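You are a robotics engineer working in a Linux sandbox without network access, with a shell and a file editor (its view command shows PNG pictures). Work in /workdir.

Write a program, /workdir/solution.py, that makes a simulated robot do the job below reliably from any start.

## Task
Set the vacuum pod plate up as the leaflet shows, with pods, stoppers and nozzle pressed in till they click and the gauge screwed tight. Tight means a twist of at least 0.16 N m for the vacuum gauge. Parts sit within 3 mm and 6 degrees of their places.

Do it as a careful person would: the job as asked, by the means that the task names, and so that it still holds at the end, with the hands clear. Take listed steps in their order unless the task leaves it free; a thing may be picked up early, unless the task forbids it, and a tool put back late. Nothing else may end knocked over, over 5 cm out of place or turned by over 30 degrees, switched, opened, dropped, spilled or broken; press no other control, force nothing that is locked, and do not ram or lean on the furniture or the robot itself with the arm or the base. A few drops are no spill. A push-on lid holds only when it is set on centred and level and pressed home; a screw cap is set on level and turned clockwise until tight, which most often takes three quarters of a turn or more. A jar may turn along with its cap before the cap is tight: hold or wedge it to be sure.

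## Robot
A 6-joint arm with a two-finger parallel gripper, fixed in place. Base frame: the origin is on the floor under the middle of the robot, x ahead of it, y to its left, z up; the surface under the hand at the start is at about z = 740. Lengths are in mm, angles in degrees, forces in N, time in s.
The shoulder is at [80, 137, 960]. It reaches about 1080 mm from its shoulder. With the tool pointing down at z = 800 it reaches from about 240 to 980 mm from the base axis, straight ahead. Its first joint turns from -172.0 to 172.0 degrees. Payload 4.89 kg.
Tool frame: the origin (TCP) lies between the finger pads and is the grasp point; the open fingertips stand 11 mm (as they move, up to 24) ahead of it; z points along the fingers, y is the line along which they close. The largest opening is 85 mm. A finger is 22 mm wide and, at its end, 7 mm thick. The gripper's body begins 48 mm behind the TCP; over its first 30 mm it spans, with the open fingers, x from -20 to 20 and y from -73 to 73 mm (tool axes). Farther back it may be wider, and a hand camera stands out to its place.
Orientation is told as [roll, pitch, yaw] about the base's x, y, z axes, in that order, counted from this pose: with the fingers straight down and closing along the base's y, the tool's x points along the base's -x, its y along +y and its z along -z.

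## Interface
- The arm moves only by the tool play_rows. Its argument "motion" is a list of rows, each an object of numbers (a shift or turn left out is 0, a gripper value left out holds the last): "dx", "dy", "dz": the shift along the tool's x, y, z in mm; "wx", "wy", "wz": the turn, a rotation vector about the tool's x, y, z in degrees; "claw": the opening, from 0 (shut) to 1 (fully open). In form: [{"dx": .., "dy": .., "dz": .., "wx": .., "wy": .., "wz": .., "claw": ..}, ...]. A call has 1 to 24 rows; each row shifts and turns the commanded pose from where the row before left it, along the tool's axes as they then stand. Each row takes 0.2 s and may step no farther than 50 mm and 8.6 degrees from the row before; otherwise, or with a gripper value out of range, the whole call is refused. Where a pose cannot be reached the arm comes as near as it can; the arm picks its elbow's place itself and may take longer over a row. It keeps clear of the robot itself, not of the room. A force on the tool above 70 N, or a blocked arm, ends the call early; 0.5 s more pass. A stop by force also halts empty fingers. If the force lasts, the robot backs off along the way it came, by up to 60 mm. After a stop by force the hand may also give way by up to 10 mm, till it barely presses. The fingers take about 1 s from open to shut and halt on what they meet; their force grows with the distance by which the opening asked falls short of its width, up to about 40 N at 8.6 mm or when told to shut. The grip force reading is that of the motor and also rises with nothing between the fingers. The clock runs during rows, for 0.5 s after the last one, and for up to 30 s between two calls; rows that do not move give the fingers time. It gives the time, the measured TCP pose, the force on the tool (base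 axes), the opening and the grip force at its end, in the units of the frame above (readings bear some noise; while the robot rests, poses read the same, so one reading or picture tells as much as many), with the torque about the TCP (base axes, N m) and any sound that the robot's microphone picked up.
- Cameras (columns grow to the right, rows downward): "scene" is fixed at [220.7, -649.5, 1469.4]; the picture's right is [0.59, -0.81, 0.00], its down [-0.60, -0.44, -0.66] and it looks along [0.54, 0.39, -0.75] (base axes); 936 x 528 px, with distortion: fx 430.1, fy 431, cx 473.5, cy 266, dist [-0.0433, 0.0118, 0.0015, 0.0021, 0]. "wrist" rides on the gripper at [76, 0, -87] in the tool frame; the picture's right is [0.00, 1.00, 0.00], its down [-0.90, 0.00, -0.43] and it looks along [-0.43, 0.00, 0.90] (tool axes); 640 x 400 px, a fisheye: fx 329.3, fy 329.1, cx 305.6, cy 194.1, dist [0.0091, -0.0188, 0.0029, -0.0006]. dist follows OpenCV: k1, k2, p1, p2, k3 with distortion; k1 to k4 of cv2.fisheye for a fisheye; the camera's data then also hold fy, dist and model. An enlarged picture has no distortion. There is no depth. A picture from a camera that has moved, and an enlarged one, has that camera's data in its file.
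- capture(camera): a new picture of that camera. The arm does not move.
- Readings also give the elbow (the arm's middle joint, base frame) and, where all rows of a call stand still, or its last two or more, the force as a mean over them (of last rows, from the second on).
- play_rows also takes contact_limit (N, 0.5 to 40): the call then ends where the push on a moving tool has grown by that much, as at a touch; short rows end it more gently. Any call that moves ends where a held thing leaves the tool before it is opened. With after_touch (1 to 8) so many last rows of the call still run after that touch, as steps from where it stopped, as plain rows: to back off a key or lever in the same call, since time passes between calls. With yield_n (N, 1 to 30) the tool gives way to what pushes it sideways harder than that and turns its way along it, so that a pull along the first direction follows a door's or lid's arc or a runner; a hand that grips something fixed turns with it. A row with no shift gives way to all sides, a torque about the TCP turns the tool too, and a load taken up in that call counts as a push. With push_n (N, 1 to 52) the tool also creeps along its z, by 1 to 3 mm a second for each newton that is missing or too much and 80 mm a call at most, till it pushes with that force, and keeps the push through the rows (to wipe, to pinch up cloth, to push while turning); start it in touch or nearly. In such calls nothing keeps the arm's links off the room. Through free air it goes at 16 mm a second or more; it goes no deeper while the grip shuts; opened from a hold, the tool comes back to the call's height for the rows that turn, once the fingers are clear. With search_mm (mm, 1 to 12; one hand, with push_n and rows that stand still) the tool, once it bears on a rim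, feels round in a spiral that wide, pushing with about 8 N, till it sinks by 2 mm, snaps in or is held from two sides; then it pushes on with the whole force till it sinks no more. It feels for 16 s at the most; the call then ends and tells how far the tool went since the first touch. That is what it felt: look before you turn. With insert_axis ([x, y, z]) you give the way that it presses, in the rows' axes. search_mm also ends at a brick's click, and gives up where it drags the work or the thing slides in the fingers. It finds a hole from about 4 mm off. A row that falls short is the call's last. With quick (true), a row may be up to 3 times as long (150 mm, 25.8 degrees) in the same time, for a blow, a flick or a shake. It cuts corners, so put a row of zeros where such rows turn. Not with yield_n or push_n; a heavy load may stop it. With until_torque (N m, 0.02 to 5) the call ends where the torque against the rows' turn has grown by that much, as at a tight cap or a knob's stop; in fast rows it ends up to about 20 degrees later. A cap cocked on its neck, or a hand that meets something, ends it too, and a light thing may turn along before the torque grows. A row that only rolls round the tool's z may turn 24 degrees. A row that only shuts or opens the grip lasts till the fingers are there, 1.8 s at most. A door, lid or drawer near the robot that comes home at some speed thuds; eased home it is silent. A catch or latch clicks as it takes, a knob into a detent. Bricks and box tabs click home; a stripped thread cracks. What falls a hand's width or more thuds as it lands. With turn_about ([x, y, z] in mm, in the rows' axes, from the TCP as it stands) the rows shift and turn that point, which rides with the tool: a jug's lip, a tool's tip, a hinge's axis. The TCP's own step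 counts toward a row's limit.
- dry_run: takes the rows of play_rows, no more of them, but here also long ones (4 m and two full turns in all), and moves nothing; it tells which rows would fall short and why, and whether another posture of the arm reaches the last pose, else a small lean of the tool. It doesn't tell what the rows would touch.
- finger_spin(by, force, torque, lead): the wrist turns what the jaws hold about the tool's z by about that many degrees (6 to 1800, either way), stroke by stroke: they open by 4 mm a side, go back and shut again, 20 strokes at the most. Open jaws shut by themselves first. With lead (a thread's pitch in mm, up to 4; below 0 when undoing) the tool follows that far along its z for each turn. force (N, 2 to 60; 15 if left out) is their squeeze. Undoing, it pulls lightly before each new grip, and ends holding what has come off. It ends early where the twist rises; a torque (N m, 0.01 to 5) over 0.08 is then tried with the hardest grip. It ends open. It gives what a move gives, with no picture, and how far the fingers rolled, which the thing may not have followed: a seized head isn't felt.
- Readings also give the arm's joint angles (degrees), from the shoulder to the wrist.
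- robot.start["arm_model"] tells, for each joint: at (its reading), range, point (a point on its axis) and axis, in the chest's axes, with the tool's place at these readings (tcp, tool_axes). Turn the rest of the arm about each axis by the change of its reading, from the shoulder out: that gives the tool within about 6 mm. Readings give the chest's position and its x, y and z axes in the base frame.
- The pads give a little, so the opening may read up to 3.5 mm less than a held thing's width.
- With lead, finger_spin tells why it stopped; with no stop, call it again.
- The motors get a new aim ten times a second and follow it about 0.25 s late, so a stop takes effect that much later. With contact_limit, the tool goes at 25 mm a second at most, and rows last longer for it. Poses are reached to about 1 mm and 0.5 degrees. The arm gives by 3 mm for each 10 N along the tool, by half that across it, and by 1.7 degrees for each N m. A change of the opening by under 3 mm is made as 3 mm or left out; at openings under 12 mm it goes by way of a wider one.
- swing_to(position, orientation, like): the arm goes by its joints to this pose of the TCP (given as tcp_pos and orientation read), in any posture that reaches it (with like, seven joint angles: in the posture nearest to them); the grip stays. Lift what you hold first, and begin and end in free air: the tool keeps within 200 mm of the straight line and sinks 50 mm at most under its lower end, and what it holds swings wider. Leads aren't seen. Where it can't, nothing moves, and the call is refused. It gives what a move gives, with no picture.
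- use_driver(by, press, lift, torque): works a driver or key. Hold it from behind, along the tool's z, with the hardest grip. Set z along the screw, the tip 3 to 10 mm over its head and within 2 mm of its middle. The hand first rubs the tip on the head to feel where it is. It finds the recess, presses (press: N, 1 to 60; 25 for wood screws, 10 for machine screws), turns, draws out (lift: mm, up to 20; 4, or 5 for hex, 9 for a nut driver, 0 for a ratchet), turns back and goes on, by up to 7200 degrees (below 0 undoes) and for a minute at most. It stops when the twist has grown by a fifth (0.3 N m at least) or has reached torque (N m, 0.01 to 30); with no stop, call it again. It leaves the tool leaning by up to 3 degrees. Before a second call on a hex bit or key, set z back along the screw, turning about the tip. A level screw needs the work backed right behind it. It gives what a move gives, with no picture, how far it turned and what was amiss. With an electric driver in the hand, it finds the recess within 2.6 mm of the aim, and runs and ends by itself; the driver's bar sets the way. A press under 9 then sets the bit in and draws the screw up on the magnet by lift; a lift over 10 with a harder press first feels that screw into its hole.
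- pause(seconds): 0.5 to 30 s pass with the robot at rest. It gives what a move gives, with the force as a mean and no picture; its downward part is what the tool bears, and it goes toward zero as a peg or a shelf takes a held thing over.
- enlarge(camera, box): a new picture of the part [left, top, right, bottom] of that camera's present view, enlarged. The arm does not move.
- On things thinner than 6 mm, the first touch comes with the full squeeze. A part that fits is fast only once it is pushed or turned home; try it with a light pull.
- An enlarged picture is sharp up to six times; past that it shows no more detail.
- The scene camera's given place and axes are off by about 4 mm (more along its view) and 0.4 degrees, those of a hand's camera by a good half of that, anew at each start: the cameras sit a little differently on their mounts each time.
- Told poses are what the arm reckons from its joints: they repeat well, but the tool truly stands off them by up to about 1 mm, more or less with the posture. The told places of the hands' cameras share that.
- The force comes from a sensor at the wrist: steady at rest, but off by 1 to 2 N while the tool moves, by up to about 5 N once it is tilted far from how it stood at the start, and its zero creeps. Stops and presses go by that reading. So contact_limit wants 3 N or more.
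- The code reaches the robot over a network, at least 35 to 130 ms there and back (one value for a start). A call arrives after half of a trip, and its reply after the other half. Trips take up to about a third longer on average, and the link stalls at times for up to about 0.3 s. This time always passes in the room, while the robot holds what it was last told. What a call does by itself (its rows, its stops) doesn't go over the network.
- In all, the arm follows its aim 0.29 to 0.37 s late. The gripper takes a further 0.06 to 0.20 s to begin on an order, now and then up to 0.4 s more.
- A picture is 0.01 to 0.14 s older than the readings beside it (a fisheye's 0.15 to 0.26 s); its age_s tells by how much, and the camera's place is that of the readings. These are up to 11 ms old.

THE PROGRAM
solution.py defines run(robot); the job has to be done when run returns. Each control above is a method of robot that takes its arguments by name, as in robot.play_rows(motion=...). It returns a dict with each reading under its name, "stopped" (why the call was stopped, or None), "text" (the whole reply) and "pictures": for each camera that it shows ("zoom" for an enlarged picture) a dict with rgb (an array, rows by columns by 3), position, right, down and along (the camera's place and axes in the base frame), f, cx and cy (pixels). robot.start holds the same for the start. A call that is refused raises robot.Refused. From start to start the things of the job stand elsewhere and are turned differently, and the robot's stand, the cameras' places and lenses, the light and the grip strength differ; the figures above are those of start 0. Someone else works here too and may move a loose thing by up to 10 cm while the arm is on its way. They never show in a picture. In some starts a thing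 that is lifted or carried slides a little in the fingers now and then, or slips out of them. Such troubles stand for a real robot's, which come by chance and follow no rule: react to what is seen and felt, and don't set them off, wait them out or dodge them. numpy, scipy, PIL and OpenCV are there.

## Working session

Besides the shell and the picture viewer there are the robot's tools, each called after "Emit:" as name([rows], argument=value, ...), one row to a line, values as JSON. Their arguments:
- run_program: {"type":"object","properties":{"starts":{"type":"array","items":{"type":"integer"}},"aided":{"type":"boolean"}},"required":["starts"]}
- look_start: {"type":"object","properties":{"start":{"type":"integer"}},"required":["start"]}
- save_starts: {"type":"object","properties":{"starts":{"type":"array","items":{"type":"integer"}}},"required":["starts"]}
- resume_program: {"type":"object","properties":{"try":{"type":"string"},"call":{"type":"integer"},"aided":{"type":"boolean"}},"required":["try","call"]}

Start 0 reads:
time_s: 0.0
tcp_pos: [532.6, 67.7, 1061.5]
orientation: [0.0, 0.0, -0.1]
contact_force: [0.0, 0.0, 0.0]
wrist_torque: [0.0, 0.0, 0.0]
finger_gap: 85.2
grip_force: 0.0
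joint angles: [-8.2, -3.4, 0.0, 105.3, 101.8, 90.0, -8.1]
elbow: [35.9, 11.1, 1383.9]
chest position: [-0.1, -0.2, 960.2]
chest axes: [[1.0, 0.0004, 0.0], [-0.0004, 1.0, 0.0], [0.0, 0.0, 1.0]]
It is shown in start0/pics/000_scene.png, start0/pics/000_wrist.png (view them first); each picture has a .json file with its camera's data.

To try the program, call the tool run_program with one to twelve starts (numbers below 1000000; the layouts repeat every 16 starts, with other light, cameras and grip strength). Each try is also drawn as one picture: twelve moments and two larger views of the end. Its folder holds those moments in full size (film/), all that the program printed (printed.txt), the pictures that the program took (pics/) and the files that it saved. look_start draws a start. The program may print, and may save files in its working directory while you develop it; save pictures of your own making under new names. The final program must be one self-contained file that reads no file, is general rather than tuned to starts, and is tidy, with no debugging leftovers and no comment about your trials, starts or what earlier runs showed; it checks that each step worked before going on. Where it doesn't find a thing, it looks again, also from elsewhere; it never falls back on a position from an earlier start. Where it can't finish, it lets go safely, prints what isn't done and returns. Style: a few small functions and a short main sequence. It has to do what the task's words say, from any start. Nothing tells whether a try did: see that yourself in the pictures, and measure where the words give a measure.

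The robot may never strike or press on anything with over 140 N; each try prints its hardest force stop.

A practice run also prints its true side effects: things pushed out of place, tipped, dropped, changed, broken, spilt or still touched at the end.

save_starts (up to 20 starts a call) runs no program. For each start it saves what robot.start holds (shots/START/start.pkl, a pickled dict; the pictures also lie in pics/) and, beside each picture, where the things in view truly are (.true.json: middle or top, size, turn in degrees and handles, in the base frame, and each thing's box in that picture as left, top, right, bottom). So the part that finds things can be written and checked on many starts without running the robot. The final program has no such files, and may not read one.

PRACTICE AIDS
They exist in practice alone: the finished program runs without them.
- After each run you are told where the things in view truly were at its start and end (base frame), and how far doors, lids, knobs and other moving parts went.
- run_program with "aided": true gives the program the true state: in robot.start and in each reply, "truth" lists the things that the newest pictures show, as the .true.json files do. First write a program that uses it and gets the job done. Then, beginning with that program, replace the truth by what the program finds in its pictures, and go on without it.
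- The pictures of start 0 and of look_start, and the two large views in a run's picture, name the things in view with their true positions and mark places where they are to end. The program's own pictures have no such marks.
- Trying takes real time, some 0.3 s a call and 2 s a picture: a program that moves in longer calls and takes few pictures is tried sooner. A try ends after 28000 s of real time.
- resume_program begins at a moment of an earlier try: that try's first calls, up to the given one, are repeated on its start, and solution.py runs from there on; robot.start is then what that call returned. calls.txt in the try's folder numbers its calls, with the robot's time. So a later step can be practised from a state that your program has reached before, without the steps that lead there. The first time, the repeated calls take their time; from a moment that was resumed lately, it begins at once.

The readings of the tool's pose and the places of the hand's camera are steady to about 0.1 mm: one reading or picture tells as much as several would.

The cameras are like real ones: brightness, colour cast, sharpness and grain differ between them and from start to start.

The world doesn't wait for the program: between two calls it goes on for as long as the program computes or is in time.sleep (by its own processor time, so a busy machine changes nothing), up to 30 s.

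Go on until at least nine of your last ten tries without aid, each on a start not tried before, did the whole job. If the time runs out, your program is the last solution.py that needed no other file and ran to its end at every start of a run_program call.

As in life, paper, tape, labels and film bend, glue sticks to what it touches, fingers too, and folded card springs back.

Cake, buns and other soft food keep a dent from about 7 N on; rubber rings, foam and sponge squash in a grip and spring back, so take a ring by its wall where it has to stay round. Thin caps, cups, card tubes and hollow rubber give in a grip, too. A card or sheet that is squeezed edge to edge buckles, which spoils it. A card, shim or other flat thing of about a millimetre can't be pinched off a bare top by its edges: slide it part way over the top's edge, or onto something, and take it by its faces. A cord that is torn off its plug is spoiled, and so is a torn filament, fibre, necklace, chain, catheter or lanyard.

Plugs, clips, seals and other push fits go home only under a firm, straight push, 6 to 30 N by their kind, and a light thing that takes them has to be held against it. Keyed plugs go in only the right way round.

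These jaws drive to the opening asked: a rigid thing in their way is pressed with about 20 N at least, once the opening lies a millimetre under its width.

```bash
cd /workdir; ls -laR . | head -50; cat start0/pics/*.json; nproc; free -g
```

```text
.:
total 16
drwxr-xr-x  4 agent agent 4096 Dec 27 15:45 .
drwxr-xr-x 22 root  root  4096 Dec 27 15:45 ..
drwxr-xr-x  2 agent agent 4096 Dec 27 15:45 pics
drwxr-xr-x  3 agent agent 4096 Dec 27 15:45 start0

./pics:
total 8
drwxr-xr-x 2 agent agent 4096 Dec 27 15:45 .
drwxr-xr-x 4 agent agent 4096 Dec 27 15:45 ..

./start0:
total 12
drwxr-xr-x 3 agent agent 4096 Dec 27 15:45 .
drwxr-xr-x 4 agent agent 4096 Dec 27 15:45 ..
drwxr-xr-x 2 agent agent 4096 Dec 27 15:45 pics

./start0/pics:
total 1004
drwxr-xr-x 2 agent agent   4096 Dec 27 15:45 .
drwxr-xr-x 3 agent agent   4096 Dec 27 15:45 ..
-rw-r--r-- 1 agent agent    274 Jan  1  1970 000_scene.json
-rw-r--r-- 1 agent agent 607174 Jan  1  1970 000_scene.png
-rw-r--r-- 1 agent agent    269 Jan  1  1970 000_wrist.json
-rw-r--r-- 1 agent agent 400075 Jan  1  1970 000_wrist.png
{"position": [220.7, -649.5, 1469.4], "right": [0.5887, -0.8084, 0.0], "down": [-0.605, -0.4406, -0.6632], "along": [0.5361, 0.3904, -0.7484], "f": 430.1, "cx": 473.5, "cy": 266.0, "fy": 431.0, "dist": [-0.0433, 0.0118, 0.0015, 0.0021, 0], "model": "radial", "age_s": 0.041}{"position": [457.3, 68.1, 1148.0], "right": [0.0007, 1.0, 0.0003], "down": [0.9032, -0.0008, 0.4293], "along": [0.4293, -0.0001, -0.9032], "f": 329.3, "cx": 305.6, "cy": 194.1, "fy": 329.1, "dist": [0.0091, -0.0188, 0.0029, -0.0006], "model": "fisheye", "age_s": 0.24}2
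               total        used        free      shared  buff/cache   available
Mem:               3           0           3           0           0           3
Swap:              0           0           0
```

View /workdir/start0/pics/000_scene.png

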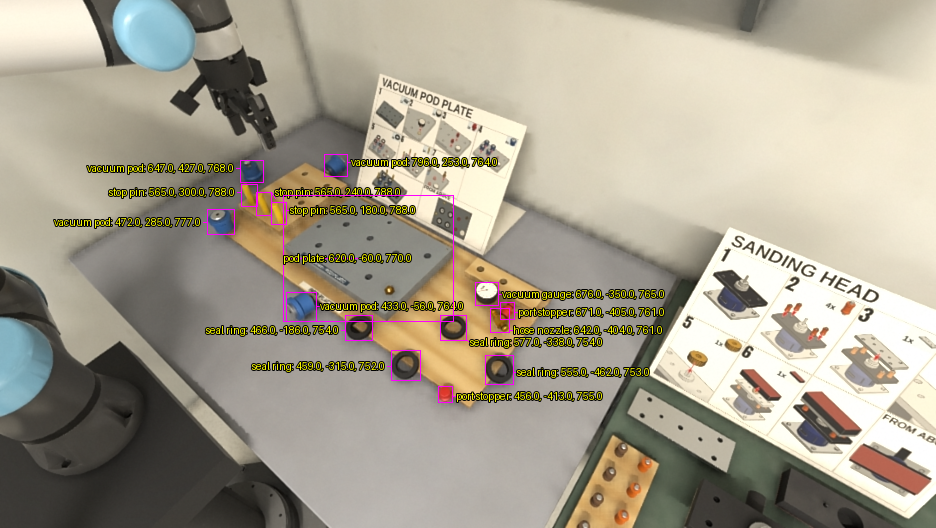

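View /workdir/start0/pics/000_wrist.png

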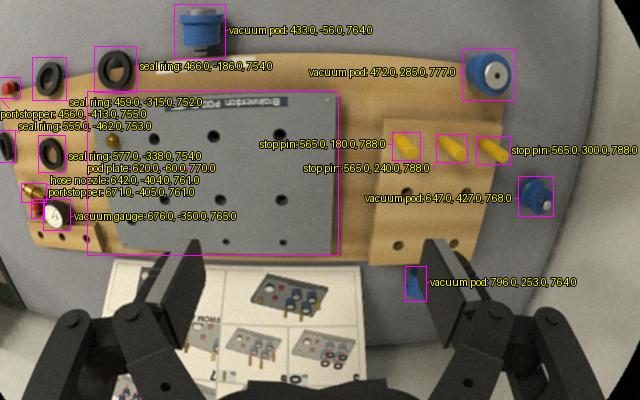

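Emit:
save_starts(starts=[0,1,2,3,4,5,6,7,8,9,10,11,12,13,14,15])

```text
shots/0: start.pkl, pics/000_scene.true.json, pics/000_wrist.true.json
shots/1: start.pkl, pics/000_scene.true.json, pics/000_wrist.true.json
shots/2: start.pkl, pics/000_scene.true.json, pics/000_wrist.true.json
shots/3: start.pkl, pics/000_scene.true.json, pics/000_wrist.true.json
shots/4: start.pkl, pics/000_scene.true.json, pics/000_wrist.true.json
shots/5: start.pkl, pics/000_scene.true.json, pics/000_wrist.true.json
shots/6: start.pkl, pics/000_scene.true.json, pics/000_wrist.true.json
shots/7: start.pkl, pics/000_scene.true.json, pics/000_wrist.true.json
shots/8: start.pkl, pics/000_scene.true.json, pics/000_wrist.true.json
shots/9: start.pkl, pics/000_scene.true.json, pics/000_wrist.true.json
shots/10: start.pkl, pics/000_scene.true.json, pics/000_wrist.true.json
shots/11: start.pkl, pics/000_scene.true.json, pics/000_wrist.true.json
shots/12: start.pkl, pics/000_scene.true.json, pics/000_wrist.true.json
shots/13: start.pkl, pics/000_scene.true.json, pics/000_wrist.true.json
shots/14: start.pkl, pics/000_scene.true.json, pics/000_wrist.true.json
shots/15: start.pkl, pics/000_scene.true.json, pics/000_wrist.true.json
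```

```bash
cd /workdir; ls -R shots | head -30; cat shots/0/pics/*scene*.true.json; python3 -c "
import pickle
d=pickle.load(open('shots/0/start.pkl','rb'))
for k,v in d.items():
    if k!='pictures': print(k, v)
    else: print({c:{a:(b if a!='rgb' else b.shape) for a,b in p.items()} for c,p in v.items()})
"; python3 -V; pip list 2>/dev/null
```

```text
shots:
0
1
10
11
12
13
14
15
2
3
4
5
6
7
8
9

shots/0:
pics
start.pkl

shots/0/pics:
000_scene.json
000_scene.png
000_scene.true.json
000_wrist.json
000_wrist.png
000_wrist.true.json

{"time_s": 0.0, "things": [{"name": "seal ring", "centre": [459.0, -315.0, 752.0], "size": [52.0, 52.0, 10.0], "yaw": 148.0, "tilt": 17, "foot_top_z": [737.0, 768.0], "box": [391, 350, 420, 380]}, {"name": "seal ring", "centre": [466.0, -186.0, 754.0], "size": [52.0, 52.0, 10.0], "yaw": -166.0, "tilt": 0, "foot_top_z": [749.0, 759.0], "box": [345, 315, 372, 340]}, {"name": "seal ring", "centre": [555.0, -462.0, 753.0], "size": [52.0, 52.0, 10.0], "yaw": -159.0, "tilt": 20, "foot_top_z": [737.0, 769.0], "box": [485, 355, 513, 384]}, {"name": "seal ring", "centre": [577.0, -338.0, 754.0], "size": [52.0, 52.0, 10.0], "yaw": 86.0, "tilt": 0, "foot_top_z": [749.0, 759.0], "box": [440, 315, 466, 340]}, {"name": "stop pin", "centre": [565.0, 300.0, 788.0], "size": [16.0, 16.0, 73.0], "yaw": -90.0, "tilt": 0, "foot_top_z": [752.0, 825.0], "box": [241, 184, 257, 206]}, {"name": "stop pin", "centre": [565.0, 240.0, 788.0], "size": [16.0, 16.0, 73.0], "yaw": -90.0, "tilt": 0, "foot_top_z": [752.0, 825.0], "box": [256, 192, 271, 215]}, {"name": "stop pin", "centre": [565.0, 180.0, 788.0], "size": [16.0, 16.0, 73.0], "yaw": -90.0, "tilt": 0, "foot_top_z": [752.0, 825.0], "box": [271, 202, 286, 224]}, {"name": "vacuum pod", "centre": [472.0, 285.0, 777.0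], "size": [52.0, 52.0, 57.0], "yaw": 27.0, "tilt": 0, "foot_top_z": [749.0, 806.0], "box": [207, 209, 234, 234]}, {"name": "vacuum pod", "centre": [647.0, 427.0, 768.0], "size": [52.0, 52.0, 57.0], "yaw": 27.0, "tilt": 180, "foot_top_z": [740.0, 797.0], "box": [240, 160, 263, 182]}, {"name": "vacuum pod", "centre": [433.0, -56.0, 764.0], "size": [52.0, 52.0, 57.0], "yaw": -101.0, "tilt": 82, "foot_top_z": [725.0, 803.0], "box": [286, 292, 316, 321]}, {"name": "vacuum pod", "centre": [796.0, 253.0, 764.0], "size": [52.0, 52.0, 57.0], "yaw": 82.0, "tilt": 82, "foot_top_z": [723.0, 804.0], "box": [324, 154, 347, 176]}, {"name": "port stopper", "centre": [671.0, -405.0, 761.0], "size": [25.0, 25.0, 30.0], "yaw": 103.0, "tilt": 103, "foot_top_z": [741.0, 782.0], "box": [500, 302, 514, 319]}, {"name": "port stopper", "centre": [456.0, -413.0, 755.0], "size": [25.0, 25.0, 30.0], "yaw": 177.0, "tilt": 0, "foot_top_z": [740.0, 770.0], "box": [438, 386, 452, 402]}, {"name": "hose nozzle", "centre": [642.0, -404.0, 761.0], "size": [24.0, 24.0, 54.0], "yaw": 153.0, "tilt": 91, "foot_top_z": [744.0, 777.0], "box": [490, 308, 509, 332]}, {"name": "vacuum gauge", "centre": [676.0, -350.0, 765.0], "size": [47.0, 47.0, 32.0], "yaw": 178.0, "tilt": 0, "foot_top_z": [749.0, 781.0], "box": [475, 282, 498, 305]}, {"name": "pod plate", "centre": [620.0, -60.0, 770.0], "size": [320.0, 220.0, 43.0], "yaw": -90.0, "tilt": 0, "foot_top_z": [749.0, 792.0], "box": [283, 195, 453, 321]}]}stopped None
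text time_s: 0.0
tcp_pos: [532.6, 67.7, 1061.5]
orientation: [0.0, 0.0, -0.1]
contact_force: [0.0, 0.0, 0.0]
wrist_torque: [0.0, 0.0, 0.0]
finger_gap: 85.2
grip_force: 0.0
joint angles: [-8.2, -3.4, 0.0, 105.3, 101.8, 90.0, -8.1]
elbow: [35.9, 11.1, 1383.9]
chest position: [-0.1, -0.2, 960.2]
chest axes: [[1.0, 0.0004, 0.0], [-0.0004, 1.0, 0.0], [0.0, 0.0, 1.0]]
time_s 0.0
tcp_pos [532.6, 67.7, 1061.5]
orientation [0.0, 0.0, -0.1]
contact_force [0.0, 0.0, 0.0]
wrist_torque [0.0, 0.0, 0.0]
finger_gap 85.2
grip_force 0.0
joint angles [-8.2, -3.4, 0.0, 105.3, 101.8, 90.0, -8.1]
elbow [35.9, 11.1, 1383.9]
chest position [-0.1, -0.2, 960.2]
chest axes [[1.0, 0.0004, 0.0], [-0.0004, 1.0, 0.0], [0.0, 0.0, 1.0]]
{'scene': {'position': array([ 220.7, -649.5, 1469.4]), 'right': array([ 0.5887, -0.8084,  0.    ]), 'down': array([-0.605 , -0.4406, -0.6632]), 'along': array([ 0.5361,  0.3904, -0.7484]), 'f': 430.1, 'cx': 473.5, 'cy': 266.0, 'fy': 431.0, 'dist': array([-0.0433,  0.0118,  0.0015,  0.0021,  0.    ]), 'model': 'radial', 'age_s': 0.041, 'rgb': (528, 936, 3)}, 'wrist': {'position': array([ 457.3,   68.1, 1148. ]), 'right': array([7.e-04, 1.e+00, 3.e-04]), 'down': array([ 9.032e-01, -8.000e-04,  4.293e-01]), 'along': array([ 4.293e-01, -1.000e-04, -9.032e-01]), 'f': 329.3, 'cx': 305.6, 'cy': 194.1, 'fy': 329.1, 'dist': array([ 0.0091, -0.0188,  0.0029, -0.0006]), 'model': 'fisheye', 'age_s': 0.24, 'rgb': (400, 640, 3)}}
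arm_model {'at': [-8.17, -3.39, 0.0, 105.26, 101.85, 89.98, -8.1], 'range': [[-170.0, 170.0], [-95.0, 112.0], [0.0, 0.0], [2.0, 164.0], [-66.0, 273.0], [-170.0, 170.0], [-175.0, 175.0]], 'point': [[60.0, 0.0, 0.0], [79.6, 136.6, 0.0], [79.6, 136.6, 0.0], [36.1, 10.5, 424.3], [415.8, -44.0, 343.6], [433.9, 81.7, 343.6], [532.8, 67.5, 243.6]], 'axis': [[0.0, 0.0, 1.0], [0.1421, 0.9898, 0.0], [0.0, 0.0, 0.0], [0.1421, 0.9898, 0.0], [-0.1421, -0.9898, 0.0], [-0.9898, 0.1421, 0.0005], [-0.0004, 0.0005, -1.0]], 'slides': [False, False, False, False, False, False, False], 'tcp': [532.8, 67.6, 101.5], 'tool_axes': [[-1.0, 0.0013, 0.0004], [0.0013, 1.0, 0.0005], [-0.0004, 0.0005, -1.0]]}
Python 3.13.15
```

```bash
cd /workdir; cat > solution.py <<'E'
def run(robot):
    r=robot.enlarge(camera="scene", box=[345,65,535,260])
    print(r['text'])
    print({k:v for k,v in r['pictures']['zoom'].items() if k!='rgb'}, r['pictures']['zoom']['rgb'].shape)
    robot.enlarge(camera="scene", box=[360,70,450,150])
    robot.enlarge(camera="scene", box=[430,100,530,180])
    robot.enlarge(camera="scene", box=[350,130,450,210])
    robot.enlarge(camera="scene", box=[410,170,510,260])
    robot.enlarge(camera="scene", box=[190,140,380,260])
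    robot.enlarge(camera="scene", box=[270,190,470,340])
    robot.enlarge(camera="scene", box=[380,250,550,420])
E
python3 - <<'E'
from PIL import Image
ims=[Image.open(f'/workdir/shots/{i}/pics/000_scene.png') for i in range(16)]
for k in range(4):
    W=Image.new('RGB',(936*2,528*2))
    for j in range(4): W.paste(ims[k*4+j],((j%2)*936,(j//2)*528))
    W.save(f'/tmp/m{k}.png')
E
```

```text
(no output)
```

Emit:
run_program(starts=[0])

```text
start 0: the program ran to its end; ended at 1 s after 8 calls; force stops 0; side effects: none; picture: runs/002_start0/film.png
truly, at the start (base frame, mm): seal ring middle [459.0, -315.0, 752.0], turned 148.0 degrees; seal ring middle [466.0, -186.0, 754.0], turned -166.0 degrees; seal ring middle [555.0, -462.0, 753.0], turned -159.0 degrees; seal ring middle [577.0, -338.0, 754.0], turned 86.0 degrees; stop pin middle [565.0, 300.0, 788.0], turned -90.0 degrees; stop pin middle [565.0, 240.0, 788.0], turned -90.0 degrees; stop pin middle [565.0, 180.0, 788.0], turned -90.0 degrees; vacuum pod middle [472.0, 285.0, 777.0], turned 27.0 degrees; vacuum pod middle [647.0, 427.0, 768.0], turned 27.0 degrees; vacuum pod middle [433.0, -56.0, 764.0], turned -101.0 degrees; vacuum pod middle [796.0, 253.0, 764.0], turned 82.0 degrees; port stopper middle [671.0, -405.0, 761.0], turned 103.0 degrees; port stopper middle [456.0, -413.0, 755.0], turned 177.0 degrees; hose nozzle middle [642.0, -404.0, 761.0], turned 153.0 degrees; vacuum gauge middle [676.0, -350.0, 765.0], turned 178.0 degrees; pod plate middle [620.0, -60.0, 770.0], turned -90.0 degrees
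truly, at the end (base frame, mm): seal ring middle [459.0, -315.0, 752.0], turned 148.0 degrees; seal ring middle [466.0, -186.0, 754.0], turned -166.0 degrees; seal ring middle [555.0, -462.0, 753.0], turned -159.0 degrees; seal ring middle [577.0, -338.0, 754.0], turned 86.0 degrees; stop pin middle [565.0, 300.0, 788.0], turned -90.0 degrees; stop pin middle [565.0, 240.0, 788.0], turned -90.0 degrees; stop pin middle [565.0, 180.0, 788.0], turned -90.0 degrees; vacuum pod middle [472.0, 285.0, 777.0], turned 27.0 degrees; vacuum pod middle [647.0, 427.0, 768.0], turned 27.0 degrees; vacuum pod middle [433.0, -56.0, 764.0], turned -101.0 degrees; vacuum pod middle [796.0, 253.0, 764.0], turned 82.0 degrees; port stopper middle [671.0, -405.0, 761.0], turned 103.0 degrees; port stopper middle [456.0, -413.0, 755.0], turned 177.0 degrees; hose nozzle middle [642.0, -404.0, 761.0], turned 153.0 degrees; vacuum gauge middle [676.0, -350.0, 765.0], turned 178.0 degrees; pod plate middle [620.0, -60.0, 770.0], turned -90.0 degrees
2.66 times; it has an f, cx and cy of its own
{'position': array([ 220.7, -649.5, 1469.4]), 'right': array([ 0.5887, -0.8084,  0.    ]), 'down': array([-0.605 , -0.4406, -0.6632]), 'along': array([ 0.5361,  0.3904, -0.7484]), 'f': 1142.8, 'cx': 559.3, 'cy': 541.6, 'age_s': 0.024} (526, 936, 3)
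```

```bash
cd /workdir; ls -R runs/002_start0; cat runs/002_start0/printed.txt runs/002_start0/calls.txt
```

```text
runs/002_start0:
calls.txt
film
film.png
pics
printed.txt
solution.py

runs/002_start0/film:
00_0s.png
01_0s.png
02_0s.png
03_0s.png
04_0s.png
05_0s.png
06_1s.png
07_1s.png
08_1s.png
09_1s.png
10_1s.png
11_1s.png

runs/002_start0/pics:
000_scene.json
000_scene.png
000_wrist.json
000_wrist.png
001_zoom.json
001_zoom.png
002_zoom.json
002_zoom.png
003_zoom.json
003_zoom.png
004_zoom.json
004_zoom.png
005_zoom.json
005_zoom.png
006_zoom.json
006_zoom.png
007_zoom.json
007_zoom.png
008_zoom.json
008_zoom.png
2.66 times; it has an f, cx and cy of its own
{'position': array([ 220.7, -649.5, 1469.4]), 'right': array([ 0.5887, -0.8084,  0.    ]), 'down': array([-0.605 , -0.4406, -0.6632]), 'along': array([ 0.5361,  0.3904, -0.7484]), 'f': 1142.8, 'cx': 559.3, 'cy': 541.6, 'age_s': 0.024} (526, 936, 3)
1 0.1 s enlarge
2 0.1 s enlarge
3 0.2 s enlarge
4 0.3 s enlarge
5 0.3 s enlarge
6 0.4 s enlarge
7 0.5 s enlarge
8 0.5 s enlarge
```

View /tmp/m0.png

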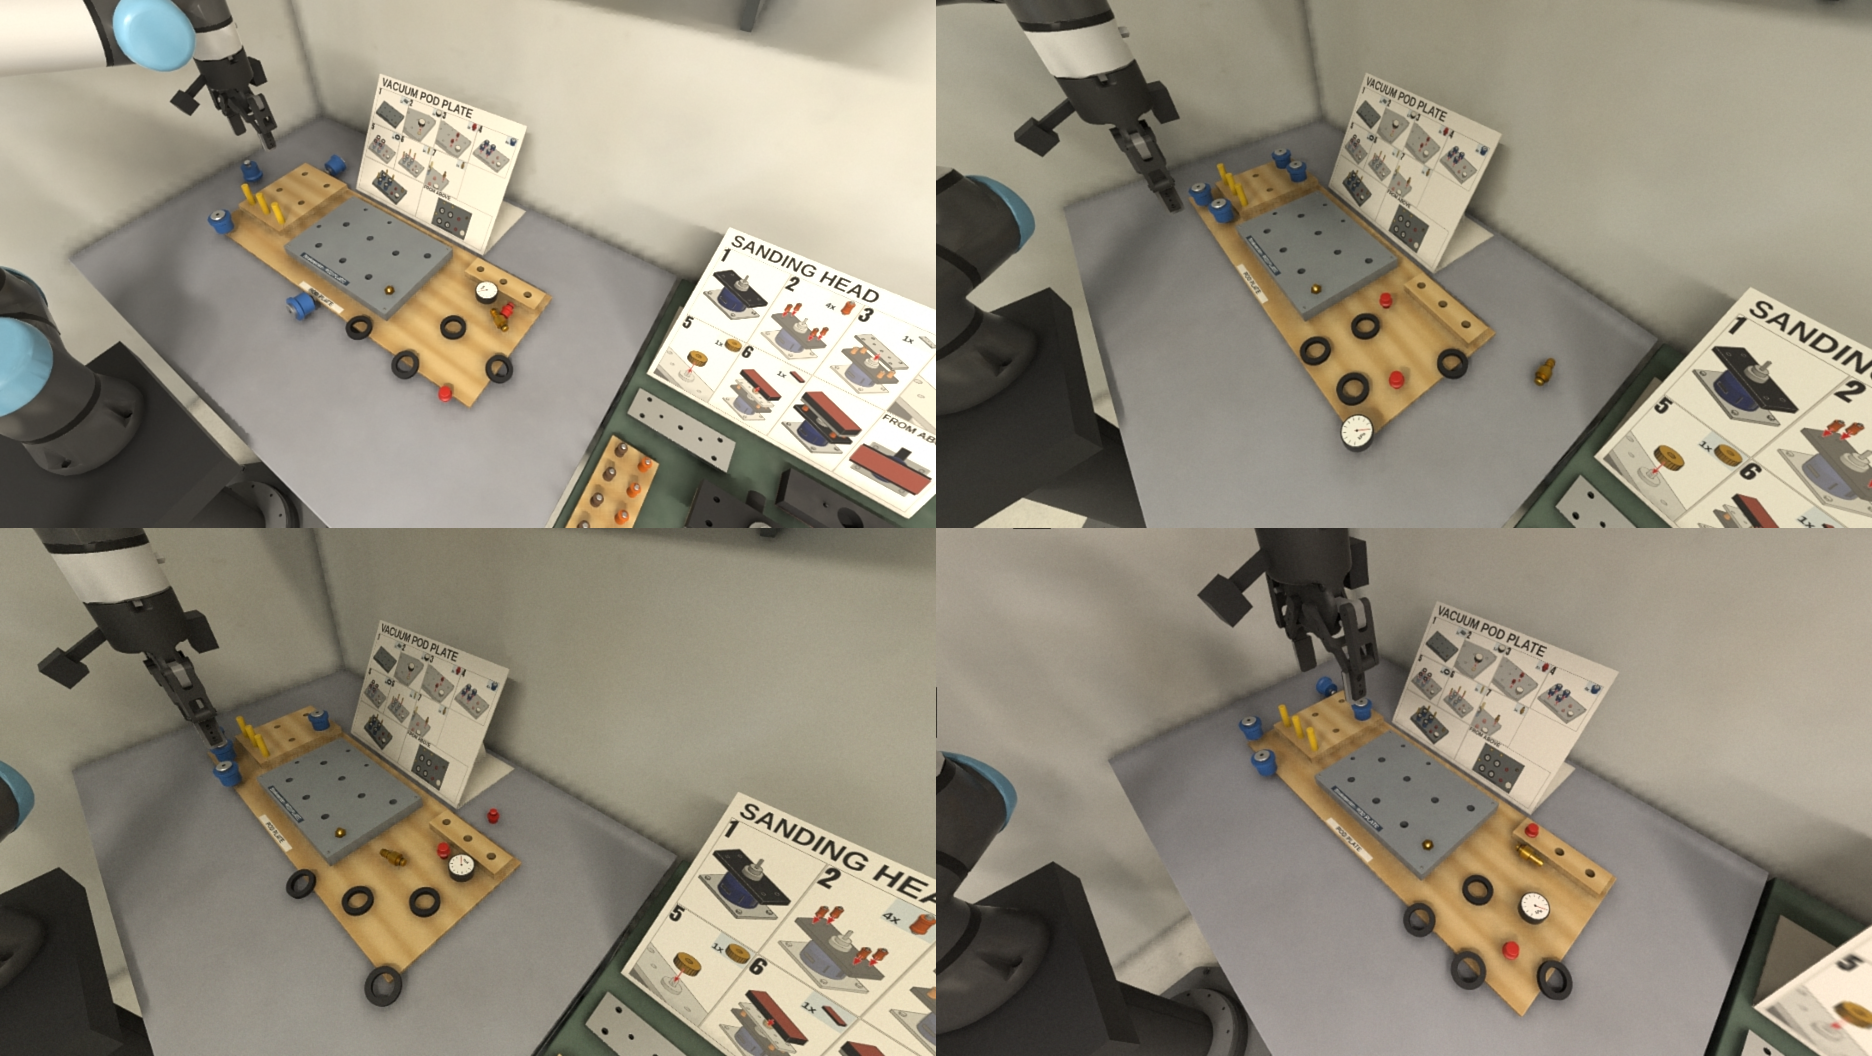

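View /workdir/runs/002_start0/pics/001_zoom.png

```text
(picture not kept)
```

View /workdir/runs/002_start0/pics/006_zoom.png

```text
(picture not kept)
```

View /workdir/runs/002_start0/pics/007_zoom.png

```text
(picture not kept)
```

View /workdir/runs/002_start0/pics/008_zoom.png

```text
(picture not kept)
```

View /workdir/runs/002_start0/film.png

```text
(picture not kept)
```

```bash
cd /workdir; python3 - <<'E'
import json,pickle
for i in range(16):
    d=pickle.load(open(f'shots/{i}/start.pkl','rb'))
    print('==',i,d['tcp_pos'],d['orientation'],d['joint angles'],d['pictures']['scene']['position'],d['chest position'],d['arm_model']['point'][1])
    t=json.load(open(f'shots/{i}/pics/000_scene.true.json'))['things']
    for x in t:
        print('   ',x['name'],x['centre'],'yaw',x['yaw'],'tilt',x['tilt'], {k:v for k,v in x.items() if k not in('name','centre','yaw','tilt','size','box','foot_top_z')} or '')
E
```

```text
== 0 [532.6, 67.7, 1061.5] [0.0, 0.0, -0.1] [-8.2, -3.4, 0.0, 105.3, 101.8, 90.0, -8.1] [ 220.7 -649.5 1469.4] [-0.1, -0.2, 960.2] [79.6, 136.6, 0.0]
    seal ring [459.0, -315.0, 752.0] yaw 148.0 tilt 17 
    seal ring [466.0, -186.0, 754.0] yaw -166.0 tilt 0 
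    seal ring [555.0, -462.0, 753.0] yaw -159.0 tilt 20 
    seal ring [577.0, -338.0, 754.0] yaw 86.0 tilt 0 
    stop pin [565.0, 300.0, 788.0] yaw -90.0 tilt 0 
    stop pin [565.0, 240.0, 788.0] yaw -90.0 tilt 0 
    stop pin [565.0, 180.0, 788.0] yaw -90.0 tilt 0 
    vacuum pod [472.0, 285.0, 777.0] yaw 27.0 tilt 0 
    vacuum pod [647.0, 427.0, 768.0] yaw 27.0 tilt 180 
    vacuum pod [433.0, -56.0, 764.0] yaw -101.0 tilt 82 
    vacuum pod [796.0, 253.0, 764.0] yaw 82.0 tilt 82 
    port stopper [671.0, -405.0, 761.0] yaw 103.0 tilt 103 
    port stopper [456.0, -413.0, 755.0] yaw 177.0 tilt 0 
    hose nozzle [642.0, -404.0, 761.0] yaw 153.0 tilt 91 
    vacuum gauge [676.0, -350.0, 765.0] yaw 178.0 tilt 0 
    pod plate [620.0, -60.0, 770.0] yaw -90.0 tilt 0 
== 1 [413.0, -128.7, 1039.6] [0.0, 0.0, 0.0] [-41.0, -18.1, 0.0, 120.3, 102.1, 90.0, -40.9] [ 400.6 -649.3 1309.4] [0.2, -0.1, 960.0] [150.5, 104.2, 0.0]
    seal ring [494.0, -286.0, 754.0] yaw -141.0 tilt 0 
    seal ring [505.0, -385.0, 754.0] yaw -90.0 tilt 0 
    seal ring [590.0, -300.0, 754.0] yaw -90.0 tilt 0 
    seal ring [658.0, -455.0, 754.0] yaw -33.0 tilt 0 
    stop pin [565.0, 300.0, 788.0] yaw -90.0 tilt 0 
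    stop pin [565.0, 240.0, 788.0] yaw -90.0 tilt 0 
    stop pin [565.0, 180.0, 788.0] yaw -90.0 tilt 0 
    vacuum pod [508.0, 170.0, 777.0] yaw -159.0 tilt 0 
    vacuum pod [725.0, 290.0, 781.0] yaw -90.0 tilt 0 
    vacuum pod [493.0, 271.0, 777.0] yaw -157.0 tilt 0 
    vacuum pod [725.0, 200.0, 781.0] yaw -90.0 tilt 0 
    port stopper [564.0, -423.0, 764.0] yaw 111.0 tilt 0 
    port stopper [649.0, -285.0, 764.0] yaw -85.0 tilt 0 
    hose nozzle [766.0, -564.0, 752.0] yaw -80.0 tilt 91 
    vacuum gauge [469.0, -453.0, 765.0] yaw 7.0 tilt 0 
    pod plate [620.0, -60.0, 770.0] yaw -90.0 tilt 0 
== 2 [446.2, -125.2, 1065.6] [0.0, -0.1, 0.0] [-37.3, -14.2, 0.0, 113.7, 99.6, 90.0, -37.3] [ 400.7 -649.3 1309.5] [0.1, -0.1, 960.2] [143.6, 109.8, 0.0]
    seal ring [455.0, -165.0, 751.0] yaw 179.0 tilt 15 
    seal ring [507.0, -267.0, 754.0] yaw -96.0 tilt 0 
    seal ring [457.0, -409.0, 751.0] yaw -91.0 tilt 13 
    seal ring [585.0, -349.0, 754.0] yaw -105.0 tilt 0 
    stop pin [565.0, 350.0, 788.0] yaw -90.0 tilt 0 
    stop pin [565.0, 290.0, 788.0] yaw -90.0 tilt 0 
    stop pin [565.0, 230.0, 788.0] yaw -90.0 tilt 0 
    vacuum pod [494.0, 304.0, 777.0] yaw 164.0 tilt 0 
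    vacuum pod [499.0, 384.0, 777.0] yaw -119.0 tilt 0 
    vacuum pod [470.0, 203.0, 777.0] yaw 95.0 tilt 0 
    vacuum pod [725.0, 250.0, 781.0] yaw -90.0 tilt 0 
    port stopper [811.0, -296.0, 755.0] yaw -34.0 tilt 180 
    port stopper [673.0, -299.0, 764.0] yaw -166.0 tilt 0 
    hose nozzle [601.0, -241.0, 761.0] yaw 105.0 tilt 91 
    vacuum gauge [667.0, -353.0, 765.0] yaw 88.0 tilt 0 
    pod plate [620.0, -10.0, 770.0] yaw -90.0 tilt 0 
== 3 [581.5, -191.0, 1104.8] [0.0, 0.0, 0.0] [-34.1, 6.6, 0.0, 88.6, 95.2, 90.0, -34.1] [ 400.6 -499.4 1309.4] [0.1, -0.0, 960.1] [137.4, 114.3, 0.0]
    seal ring [559.0, -365.0, 752.0] yaw 105.0 tilt 18 
    seal ring [558.0, -469.0, 752.0] yaw -13.0 tilt 17 
    seal ring [667.0, -399.0, 754.0] yaw 89.0 tilt 0 
    seal ring [637.0, -566.0, 752.0] yaw 57.0 tilt 17 
    stop pin [665.0, 200.0, 788.0] yaw -90.0 tilt 0 
    stop pin [665.0, 140.0, 788.0] yaw -90.0 tilt 0 
    stop pin [665.0, 80.0, 788.0] yaw -90.0 tilt 0 
    vacuum pod [837.0, 272.0, 764.0] yaw 2.0 tilt 82 
    vacuum pod [556.0, 114.0, 768.0] yaw 59.0 tilt 0 
    vacuum pod [590.0, 235.0, 777.0] yaw -23.0 tilt 0 
    vacuum pod [825.0, 100.0, 781.0] yaw -90.0 tilt 0 
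    port stopper [825.0, -400.0, 768.0] yaw -90.0 tilt 0 
    port stopper [620.0, -497.0, 764.0] yaw 146.0 tilt 0 
    hose nozzle [784.0, -424.0, 761.0] yaw -89.0 tilt 91 
    vacuum gauge [698.0, -485.0, 765.0] yaw -26.0 tilt 0 
    pod plate [720.0, -160.0, 770.0] yaw -90.0 tilt 0 
== 4 [412.4, -321.6, 1075.6] [0.0, 0.0, -0.1] [-58.7, -3.8, 0.0, 103.6, 99.7, 90.0, -58.7] [  50.7 -649.4 1469.1] [0.0, -0.3, 960.0] [177.9, 71.7, 0.0]
    seal ring [505.0, -300.0, 754.0] yaw -90.0 tilt 0 
    seal ring [505.0, -385.0, 754.0] yaw -90.0 tilt 0 
    seal ring [603.0, -298.0, 754.0] yaw 134.0 tilt 0 
    seal ring [550.0, -467.0, 752.0] yaw -106.0 tilt 17 
    stop pin [565.0, 300.0, 788.0] yaw -90.0 tilt 0 
    stop pin [565.0, 240.0, 788.0] yaw -90.0 tilt 0 
    stop pin [565.0, 180.0, 788.0] yaw -90.0 tilt 0 
    vacuum pod [640.0, 290.0, 781.0] yaw -90.0 tilt 0 
    vacuum pod [485.0, 302.0, 777.0] yaw 82.0 tilt 0 
    vacuum pod [640.0, 200.0, 781.0] yaw -90.0 tilt 0 
    vacuum pod [798.0, 252.0, 764.0] yaw -75.0 tilt 82 
    port stopper [845.0, -394.0, 753.0] yaw 92.0 tilt 103 
    port stopper [752.0, -252.0, 764.0] yaw 85.0 tilt 0 
    hose nozzle [683.0, -328.0, 761.0] yaw -98.0 tilt 91 
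    vacuum gauge [666.0, -406.0, 765.0] yaw -148.0 tilt 0 
== 5 [421.0, -124.9, 1065.8] [0.0, 0.0, 0.0] [-39.7, -17.8, 0.0, 116.2, 98.3, 90.0, -39.7] [ 220.5  650.1 1309.2] [0.1, 0.2, 959.9] [148.1, 106.3, 0.0]
    seal ring [855.0, 54.0, 752.0] yaw 86.0 tilt 17 
    seal ring [771.0, 85.0, 754.0] yaw -45.0 tilt 0 
    seal ring [940.0, 150.0, 754.0] yaw -69.0 tilt 0 
    seal ring [831.0, 145.0, 754.0] yaw -45.0 tilt 0 
    stop pin [329.0, 612.0, 788.0] yaw -45.0 tilt 0 
    stop pin [371.0, 569.0, 788.0] yaw -45.0 tilt 0 
    stop pin [414.0, 527.0, 788.0] yaw -45.0 tilt 0 
    vacuum pod [276.0, 736.0, 768.0] yaw 145.0 tilt 180 
    vacuum pod [441.0, 816.0, 764.0] yaw -2.0 tilt 82 
    vacuum pod [385.0, 454.0, 777.0] yaw -109.0 tilt 0 
    vacuum pod [240.0, 593.0, 768.0] yaw 45.0 tilt 0 
    port stopper [591.0, 187.0, 752.0] yaw -77.0 tilt 72 
    port stopper [803.0, 204.0, 764.0] yaw -148.0 tilt 0 
    hose nozzle [699.0, 163.0, 761.0] yaw 137.0 tilt 91 
    vacuum gauge [861.0, 234.0, 765.0] yaw -131.0 tilt 0 
== 6 [503.1, 341.2, 1053.4] [0.2, 0.1, 0.0] [23.6, 8.1, 0.0, 94.4, 102.5, 89.8, 23.6] [  50.  -649.  1469.2] [0.0, 0.1, 960.1] [4.7, 126.5, 0.0]
    seal ring [576.0, -286.0, 754.0] yaw 150.0 tilt 0 
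    seal ring [564.0, -408.0, 751.0] yaw -73.0 tilt 14 
    seal ring [690.0, -250.0, 754.0] yaw -90.0 tilt 0 
    seal ring [676.0, -379.0, 754.0] yaw 21.0 tilt 0 
    stop pin [665.0, 350.0, 788.0] yaw -90.0 tilt 0 
    stop pin [665.0, 290.0, 788.0] yaw -90.0 tilt 0 
    stop pin [665.0, 230.0, 788.0] yaw -90.0 tilt 0 
    vacuum pod [588.0, 332.0, 777.0] yaw 69.0 tilt 0 
    vacuum pod [743.0, 474.0, 768.0] yaw 151.0 tilt 180 
    vacuum pod [740.0, 250.0, 781.0] yaw -90.0 tilt 0 
    vacuum pod [577.0, 248.0, 777.0] yaw -8.0 tilt 0 
    port stopper [750.0, -367.0, 764.0] yaw 125.0 tilt 0 
    port stopper [830.0, -493.0, 752.0] yaw 3.0 tilt 70 
    hose nozzle [949.0, -259.0, 752.0] yaw -3.0 tilt 91 
    vacuum gauge [760.0, -295.0, 765.0] yaw -90.0 tilt 0 
== 7 [553.9, -88.6, 1095.6] [0.0, 0.0, 0.0] [-25.7, -0.8, 0.0, 97.7, 97.0, 90.0, -25.7] [ 220.   499.2 1469.4] [-0.0, -0.1, 960.2] [119.8, 124.4, 0.0]
    seal ring [487.0, -188.0, 754.0] yaw 102.0 tilt 0 
    seal ring [481.0, -337.0, 754.0] yaw 38.0 tilt 0 
    seal ring [652.0, -197.0, 754.0] yaw 119.0 tilt 0 
    seal ring [646.0, -294.0, 754.0] yaw -66.0 tilt 0 
    stop pin [565.0, 400.0, 788.0] yaw -90.0 tilt 0 
    stop pin [565.0, 340.0, 788.0] yaw -90.0 tilt 0 
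    stop pin [565.0, 280.0, 788.0] yaw -90.0 tilt 0 
    vacuum pod [640.0, 390.0, 781.0] yaw -90.0 tilt 0 
    vacuum pod [725.0, 390.0, 781.0] yaw -90.0 tilt 0 
    vacuum pod [456.0, 332.0, 768.0] yaw -105.0 tilt 0 
    vacuum pod [725.0, 300.0, 781.0] yaw -90.0 tilt 0 
    port stopper [521.0, -269.0, 764.0] yaw 123.0 tilt 0 
    port stopper [763.0, -350.0, 764.0] yaw -9.0 tilt 0 
    hose nozzle [751.0, -153.0, 761.0] yaw -60.0 tilt 91 
    vacuum gauge [561.0, -356.0, 765.0] yaw -14.0 tilt 0 
    pod plate [620.0, 40.0, 770.0] yaw -90.0 tilt 0 
== 8 [395.5, -400.4, 1001.3] [-0.1, 0.0, 0.1] [-64.9, 5.2, 0.0, 105.7, 111.0, 90.1, -65.0] [  51.  -499.8 1309.8] [-0.1, 0.1, 960.0] [184.9, 58.6, 0.0]
    seal ring [462.0, -349.0, 753.0] yaw 30.0 tilt 19 
    seal ring [461.0, -469.0, 753.0] yaw -81.0 tilt 18 
    seal ring [590.0, -400.0, 754.0] yaw -90.0 tilt 0 
    seal ring [664.0, -469.0, 754.0] yaw -124.0 tilt 0 
    stop pin [565.0, 200.0, 788.0] yaw -90.0 tilt 0 
    stop pin [565.0, 140.0, 788.0] yaw -90.0 tilt 0 
    stop pin [565.0, 80.0, 788.0] yaw -90.0 tilt 0 
    vacuum pod [673.0, 276.0, 764.0] yaw -5.0 tilt 82 
    vacuum pod [498.0, 207.0, 777.0] yaw -129.0 tilt 0 
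    vacuum pod [478.0, 57.0, 777.0] yaw -151.0 tilt 0 
    vacuum pod [725.0, 100.0, 781.0] yaw -90.0 tilt 0 
    port stopper [774.0, -474.0, 755.0] yaw -39.0 tilt 0 
    port stopper [577.0, -554.0, 764.0] yaw 105.0 tilt 0 
    hose nozzle [578.0, -505.0, 761.0] yaw 40.0 tilt 91 
    vacuum gauge [440.0, -225.0, 760.0] yaw -116.0 tilt 53 
    pod plate [620.0, -160.0, 770.0] yaw -90.0 tilt 0 
== 9 [424.7, -262.2, 1006.7] [0.0, -0.1, 0.0] [-53.1, -5.4, 0.0, 115.5, 110.2, 89.9, -53.1] [  50.9 -649.4 1309.2] [-0.1, 0.2, 960.0] [170.4, 82.8, 0.0]
    seal ring [546.0, -312.0, 754.0] yaw -12.0 tilt 0 
    seal ring [497.0, -395.0, 754.0] yaw -163.0 tilt 0 
    seal ring [463.0, -19.0, 754.0] yaw 163.0 tilt 21 
    seal ring [621.0, -390.0, 754.0] yaw -26.0 tilt 0 
    stop pin [565.0, 300.0, 788.0] yaw -90.0 tilt 0 
    stop pin [565.0, 240.0, 788.0] yaw -90.0 tilt 0 
    stop pin [565.0, 180.0, 788.0] yaw -90.0 tilt 0 
    vacuum pod [640.0, 290.0, 781.0] yaw -90.0 tilt 0 
    vacuum pod [744.0, 434.0, 768.0] yaw 48.0 tilt 180 
    vacuum pod [640.0, 200.0, 781.0] yaw -90.0 tilt 0 
    vacuum pod [514.0, 268.0, 777.0] yaw -11.0 tilt 0 
    port stopper [647.0, -459.0, 764.0] yaw 120.0 tilt 0 
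    port stopper [605.0, -284.0, 764.0] yaw -4.0 tilt 0 
    hose nozzle [841.0, -324.0, 752.0] yaw 7.0 tilt 91 
    vacuum gauge [432.0, -160.0, 763.0] yaw 91.0 tilt 91 
    pod plate [620.0, -60.0, 770.0] yaw -90.0 tilt 0 
== 10 [330.7, -458.1, 1037.8] [-0.1, 0.0, 0.1] [-74.0, 5.0, 0.0, 100.4, 105.4, 90.0, -74.2] [ 400.  -649.3 1309.4] [-0.0, -0.0, 960.1] [192.7, 37.9, 0.0]
    seal ring [705.0, -464.0, 753.0] yaw 123.0 tilt 18 
    seal ring [573.0, -449.0, 753.0] yaw -139.0 tilt 19 
    seal ring [559.0, -172.0, 752.0] yaw 55.0 tilt 17 
    seal ring [633.0, -268.0, 754.0] yaw 92.0 tilt 0 
    stop pin [665.0, 300.0, 788.0] yaw -90.0 tilt 0 
    stop pin [665.0, 240.0, 788.0] yaw -90.0 tilt 0 
    stop pin [665.0, 180.0, 788.0] yaw -90.0 tilt 0 
    vacuum pod [740.0, 290.0, 781.0] yaw -90.0 tilt 0 
    vacuum pod [898.0, 335.0, 764.0] yaw -91.0 tilt 82 
    vacuum pod [577.0, 291.0, 777.0] yaw -63.0 tilt 0 
    vacuum pod [825.0, 200.0, 781.0] yaw -90.0 tilt 0 
    port stopper [662.0, -328.0, 764.0] yaw 80.0 tilt 0 
    port stopper [889.0, -369.0, 753.0] yaw 119.0 tilt 103 
    hose nozzle [925.0, -449.0, 752.0] yaw 150.0 tilt 91 
    vacuum gauge [759.0, -297.0, 765.0] yaw -67.0 tilt 0 
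    cracked rubber mount [508.0, -705.0, 768.0] yaw -90.0 tilt 0 
== 11 [560.6, 1.7, 1035.8] [-0.1, 0.0, 0.0] [-15.3, 0.7, 0.0, 105.2, 105.8, 90.1, -15.3] [ 220.  -649.2 1469.4] [-0.1, 0.0, 960.0] [96.4, 133.1, 0.0]
    seal ring [462.0, -184.0, 753.0] yaw 157.0 tilt 19 
    seal ring [476.0, -308.0, 754.0] yaw -95.0 tilt 0 
    seal ring [590.0, -250.0, 754.0] yaw -90.0 tilt 0 
    seal ring [567.0, -374.0, 754.0] yaw 163.0 tilt 0 
    stop pin [565.0, 350.0, 788.0] yaw -90.0 tilt 0 
    stop pin [565.0, 290.0, 788.0] yaw -90.0 tilt 0 
    stop pin [565.0, 230.0, 788.0] yaw -90.0 tilt 0 
    vacuum pod [629.0, 482.0, 768.0] yaw -59.0 tilt 180 
    vacuum pod [797.0, 251.0, 764.0] yaw -89.0 tilt 82 
    vacuum pod [479.0, 376.0, 777.0] yaw 65.0 tilt 0 
    vacuum pod [472.0, 274.0, 777.0] yaw -102.0 tilt 0 
    port stopper [683.0, -239.0, 764.0] yaw -117.0 tilt 0 
    port stopper [711.0, -442.0, 752.0] yaw 180.0 tilt 69 
    hose nozzle [685.0, -361.0, 761.0] yaw -89.0 tilt 91 
    vacuum gauge [483.0, -405.0, 765.0] yaw 4.0 tilt 0 
    pod plate [620.0, -10.0, 770.0] yaw -90.0 tilt 0 
== 12 [556.4, 67.7, 1018.7] [-0.1, 0.0, 0.0] [-7.7, 1.5, 0.0, 107.0, 108.5, 90.0, -7.7] [ 220.5  499.4 1309.5] [-0.1, -0.0, 959.8] [78.6, 136.7, 0.0]
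    seal ring [500.0, -185.0, 754.0] yaw 12.0 tilt 0 
    seal ring [489.0, -346.0, 754.0] yaw -105.0 tilt 0 
    seal ring [590.0, -200.0, 754.0] yaw -90.0 tilt 0 
    seal ring [590.0, -285.0, 754.0] yaw -90.0 tilt 0 
    stop pin [565.0, 400.0, 788.0] yaw -90.0 tilt 0 
    stop pin [565.0, 340.0, 788.0] yaw -90.0 tilt 0 
    stop pin [565.0, 280.0, 788.0] yaw -90.0 tilt 0 
    vacuum pod [479.0, 333.0, 777.0] yaw 180.0 tilt 0 
    vacuum pod [791.0, 463.0, 764.0] yaw 85.0 tilt 82 
    vacuum pod [663.0, 583.0, 764.0] yaw 29.0 tilt 82 
    vacuum pod [798.0, 311.0, 764.0] yaw -75.0 tilt 82 
    port stopper [774.0, -254.0, 755.0] yaw -124.0 tilt 0 
    port stopper [493.0, -274.0, 764.0] yaw 39.0 tilt 0 
    hose nozzle [668.0, -207.0, 761.0] yaw -135.0 tilt 91 
    vacuum gauge [658.0, -325.0, 765.0] yaw 89.0 tilt 0 
    pod plate [620.0, 40.0, 770.0] yaw -90.0 tilt 0 
== 13 [507.5, -162.2, 1099.6] [-0.1, 0.0, 0.0] [-36.3, -4.5, 0.0, 100.7, 96.2, 90.0, -36.3] [  50.8 -649.2 1309.3] [-0.1, 0.1, 960.0] [141.6, 111.3, 0.0]
    seal ring [506.0, -263.0, 752.0] yaw 104.0 tilt 16 
    seal ring [563.0, -543.0, 754.0] yaw -119.0 tilt 0 
    seal ring [640.0, -400.0, 754.0] yaw -90.0 tilt 0 
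    seal ring [547.0, -381.0, 754.0] yaw 94.0 tilt 0 
    stop pin [615.0, 200.0, 788.0] yaw -90.0 tilt 0 
    stop pin [615.0, 140.0, 788.0] yaw -90.0 tilt 0 
    stop pin [615.0, 80.0, 788.0] yaw -90.0 tilt 0 
    vacuum pod [487.0, 149.0, 764.0] yaw 125.0 tilt 82 
    vacuum pod [775.0, 190.0, 781.0] yaw -90.0 tilt 0 
    vacuum pod [690.0, 100.0, 781.0] yaw -90.0 tilt 0 
    vacuum pod [848.0, 102.0, 764.0] yaw -74.0 tilt 82 
    port stopper [725.0, -518.0, 761.0] yaw 88.0 tilt 70 
    port stopper [660.0, -554.0, 764.0] yaw -42.0 tilt 0 
    hose nozzle [909.0, -466.0, 752.0] yaw -6.0 tilt 91 
    vacuum gauge [715.0, -415.0, 765.0] yaw 77.0 tilt 0 
    pod plate [670.0, -160.0, 770.0] yaw -90.0 tilt 0 
== 14 [559.3, -284.9, 1082.8] [0.0, 0.0, 0.1] [-43.2, 9.6, 0.0, 88.4, 98.0, 90.0, -43.2] [ 220.9 -499.8 1309. ] [0.1, 0.1, 959.9] [154.5, 100.6, 0.0]
    seal ring [512.0, -507.0, 751.0] yaw -173.0 tilt 14 
    seal ring [521.0, -400.0, 754.0] yaw -56.0 tilt 0 
    seal ring [640.0, -350.0, 754.0] yaw -90.0 tilt 0 
    seal ring [697.0, -489.0, 754.0] yaw -25.0 tilt 0 
    stop pin [615.0, 250.0, 788.0] yaw -90.0 tilt 0 
    stop pin [615.0, 190.0, 788.0] yaw -90.0 tilt 0 
    stop pin [615.0, 130.0, 788.0] yaw -90.0 tilt 0 
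    vacuum pod [551.0, 231.0, 777.0] yaw -13.0 tilt 0 
    vacuum pod [778.0, 390.0, 768.0] yaw 80.0 tilt 180 
    vacuum pod [527.0, 141.0, 777.0] yaw -143.0 tilt 0 
    vacuum pod [775.0, 150.0, 781.0] yaw -90.0 tilt 0 
    port stopper [894.0, -352.0, 752.0] yaw 96.0 tilt 70 
    port stopper [775.0, -410.0, 768.0] yaw -90.0 tilt 0 
    hose nozzle [597.0, -489.0, 761.0] yaw 91.0 tilt 91 
    vacuum gauge [710.0, -395.0, 765.0] yaw -90.0 tilt 0 
    pod plate [670.0, -110.0, 770.0] yaw -90.0 tilt 0 
== 15 [547.8, 79.3, 1035.8] [0.0, 0.0, 0.0] [-6.5, -0.1, 0.0, 106.0, 105.8, 90.0, -6.5] [ 399.8 -649.4 1468.8] [0.2, 0.1, 960.0] [75.7, 137.1, 0.0]
    seal ring [541.0, -359.0, 754.0] yaw 52.0 tilt 0 
    seal ring [550.0, -460.0, 754.0] yaw 86.0 tilt 0 
    seal ring [640.0, -350.0, 754.0] yaw -90.0 tilt 0 
    seal ring [619.0, -503.0, 754.0] yaw -172.0 tilt 0 
    stop pin [615.0, 250.0, 788.0] yaw -90.0 tilt 0 
    stop pin [615.0, 190.0, 788.0] yaw -90.0 tilt 0 
    stop pin [615.0, 130.0, 788.0] yaw -90.0 tilt 0 
    vacuum pod [690.0, 240.0, 781.0] yaw -90.0 tilt 0 
    vacuum pod [788.0, 381.0, 768.0] yaw -106.0 tilt 180 
    vacuum pod [690.0, 150.0, 781.0] yaw -90.0 tilt 0 
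    vacuum pod [555.0, 128.0, 777.0] yaw 15.0 tilt 0 
    port stopper [522.0, -212.0, 764.0] yaw 69.0 tilt 0 
    port stopper [693.0, -380.0, 764.0] yaw 172.0 tilt 0 
    hose nozzle [920.0, -396.0, 752.0] yaw 1.0 tilt 91 
    vacuum gauge [711.0, -499.0, 765.0] yaw -76.0 tilt 0 
    pod parts board [665.0, -110.0, 753.0] yaw -90.0 tilt 0 
```

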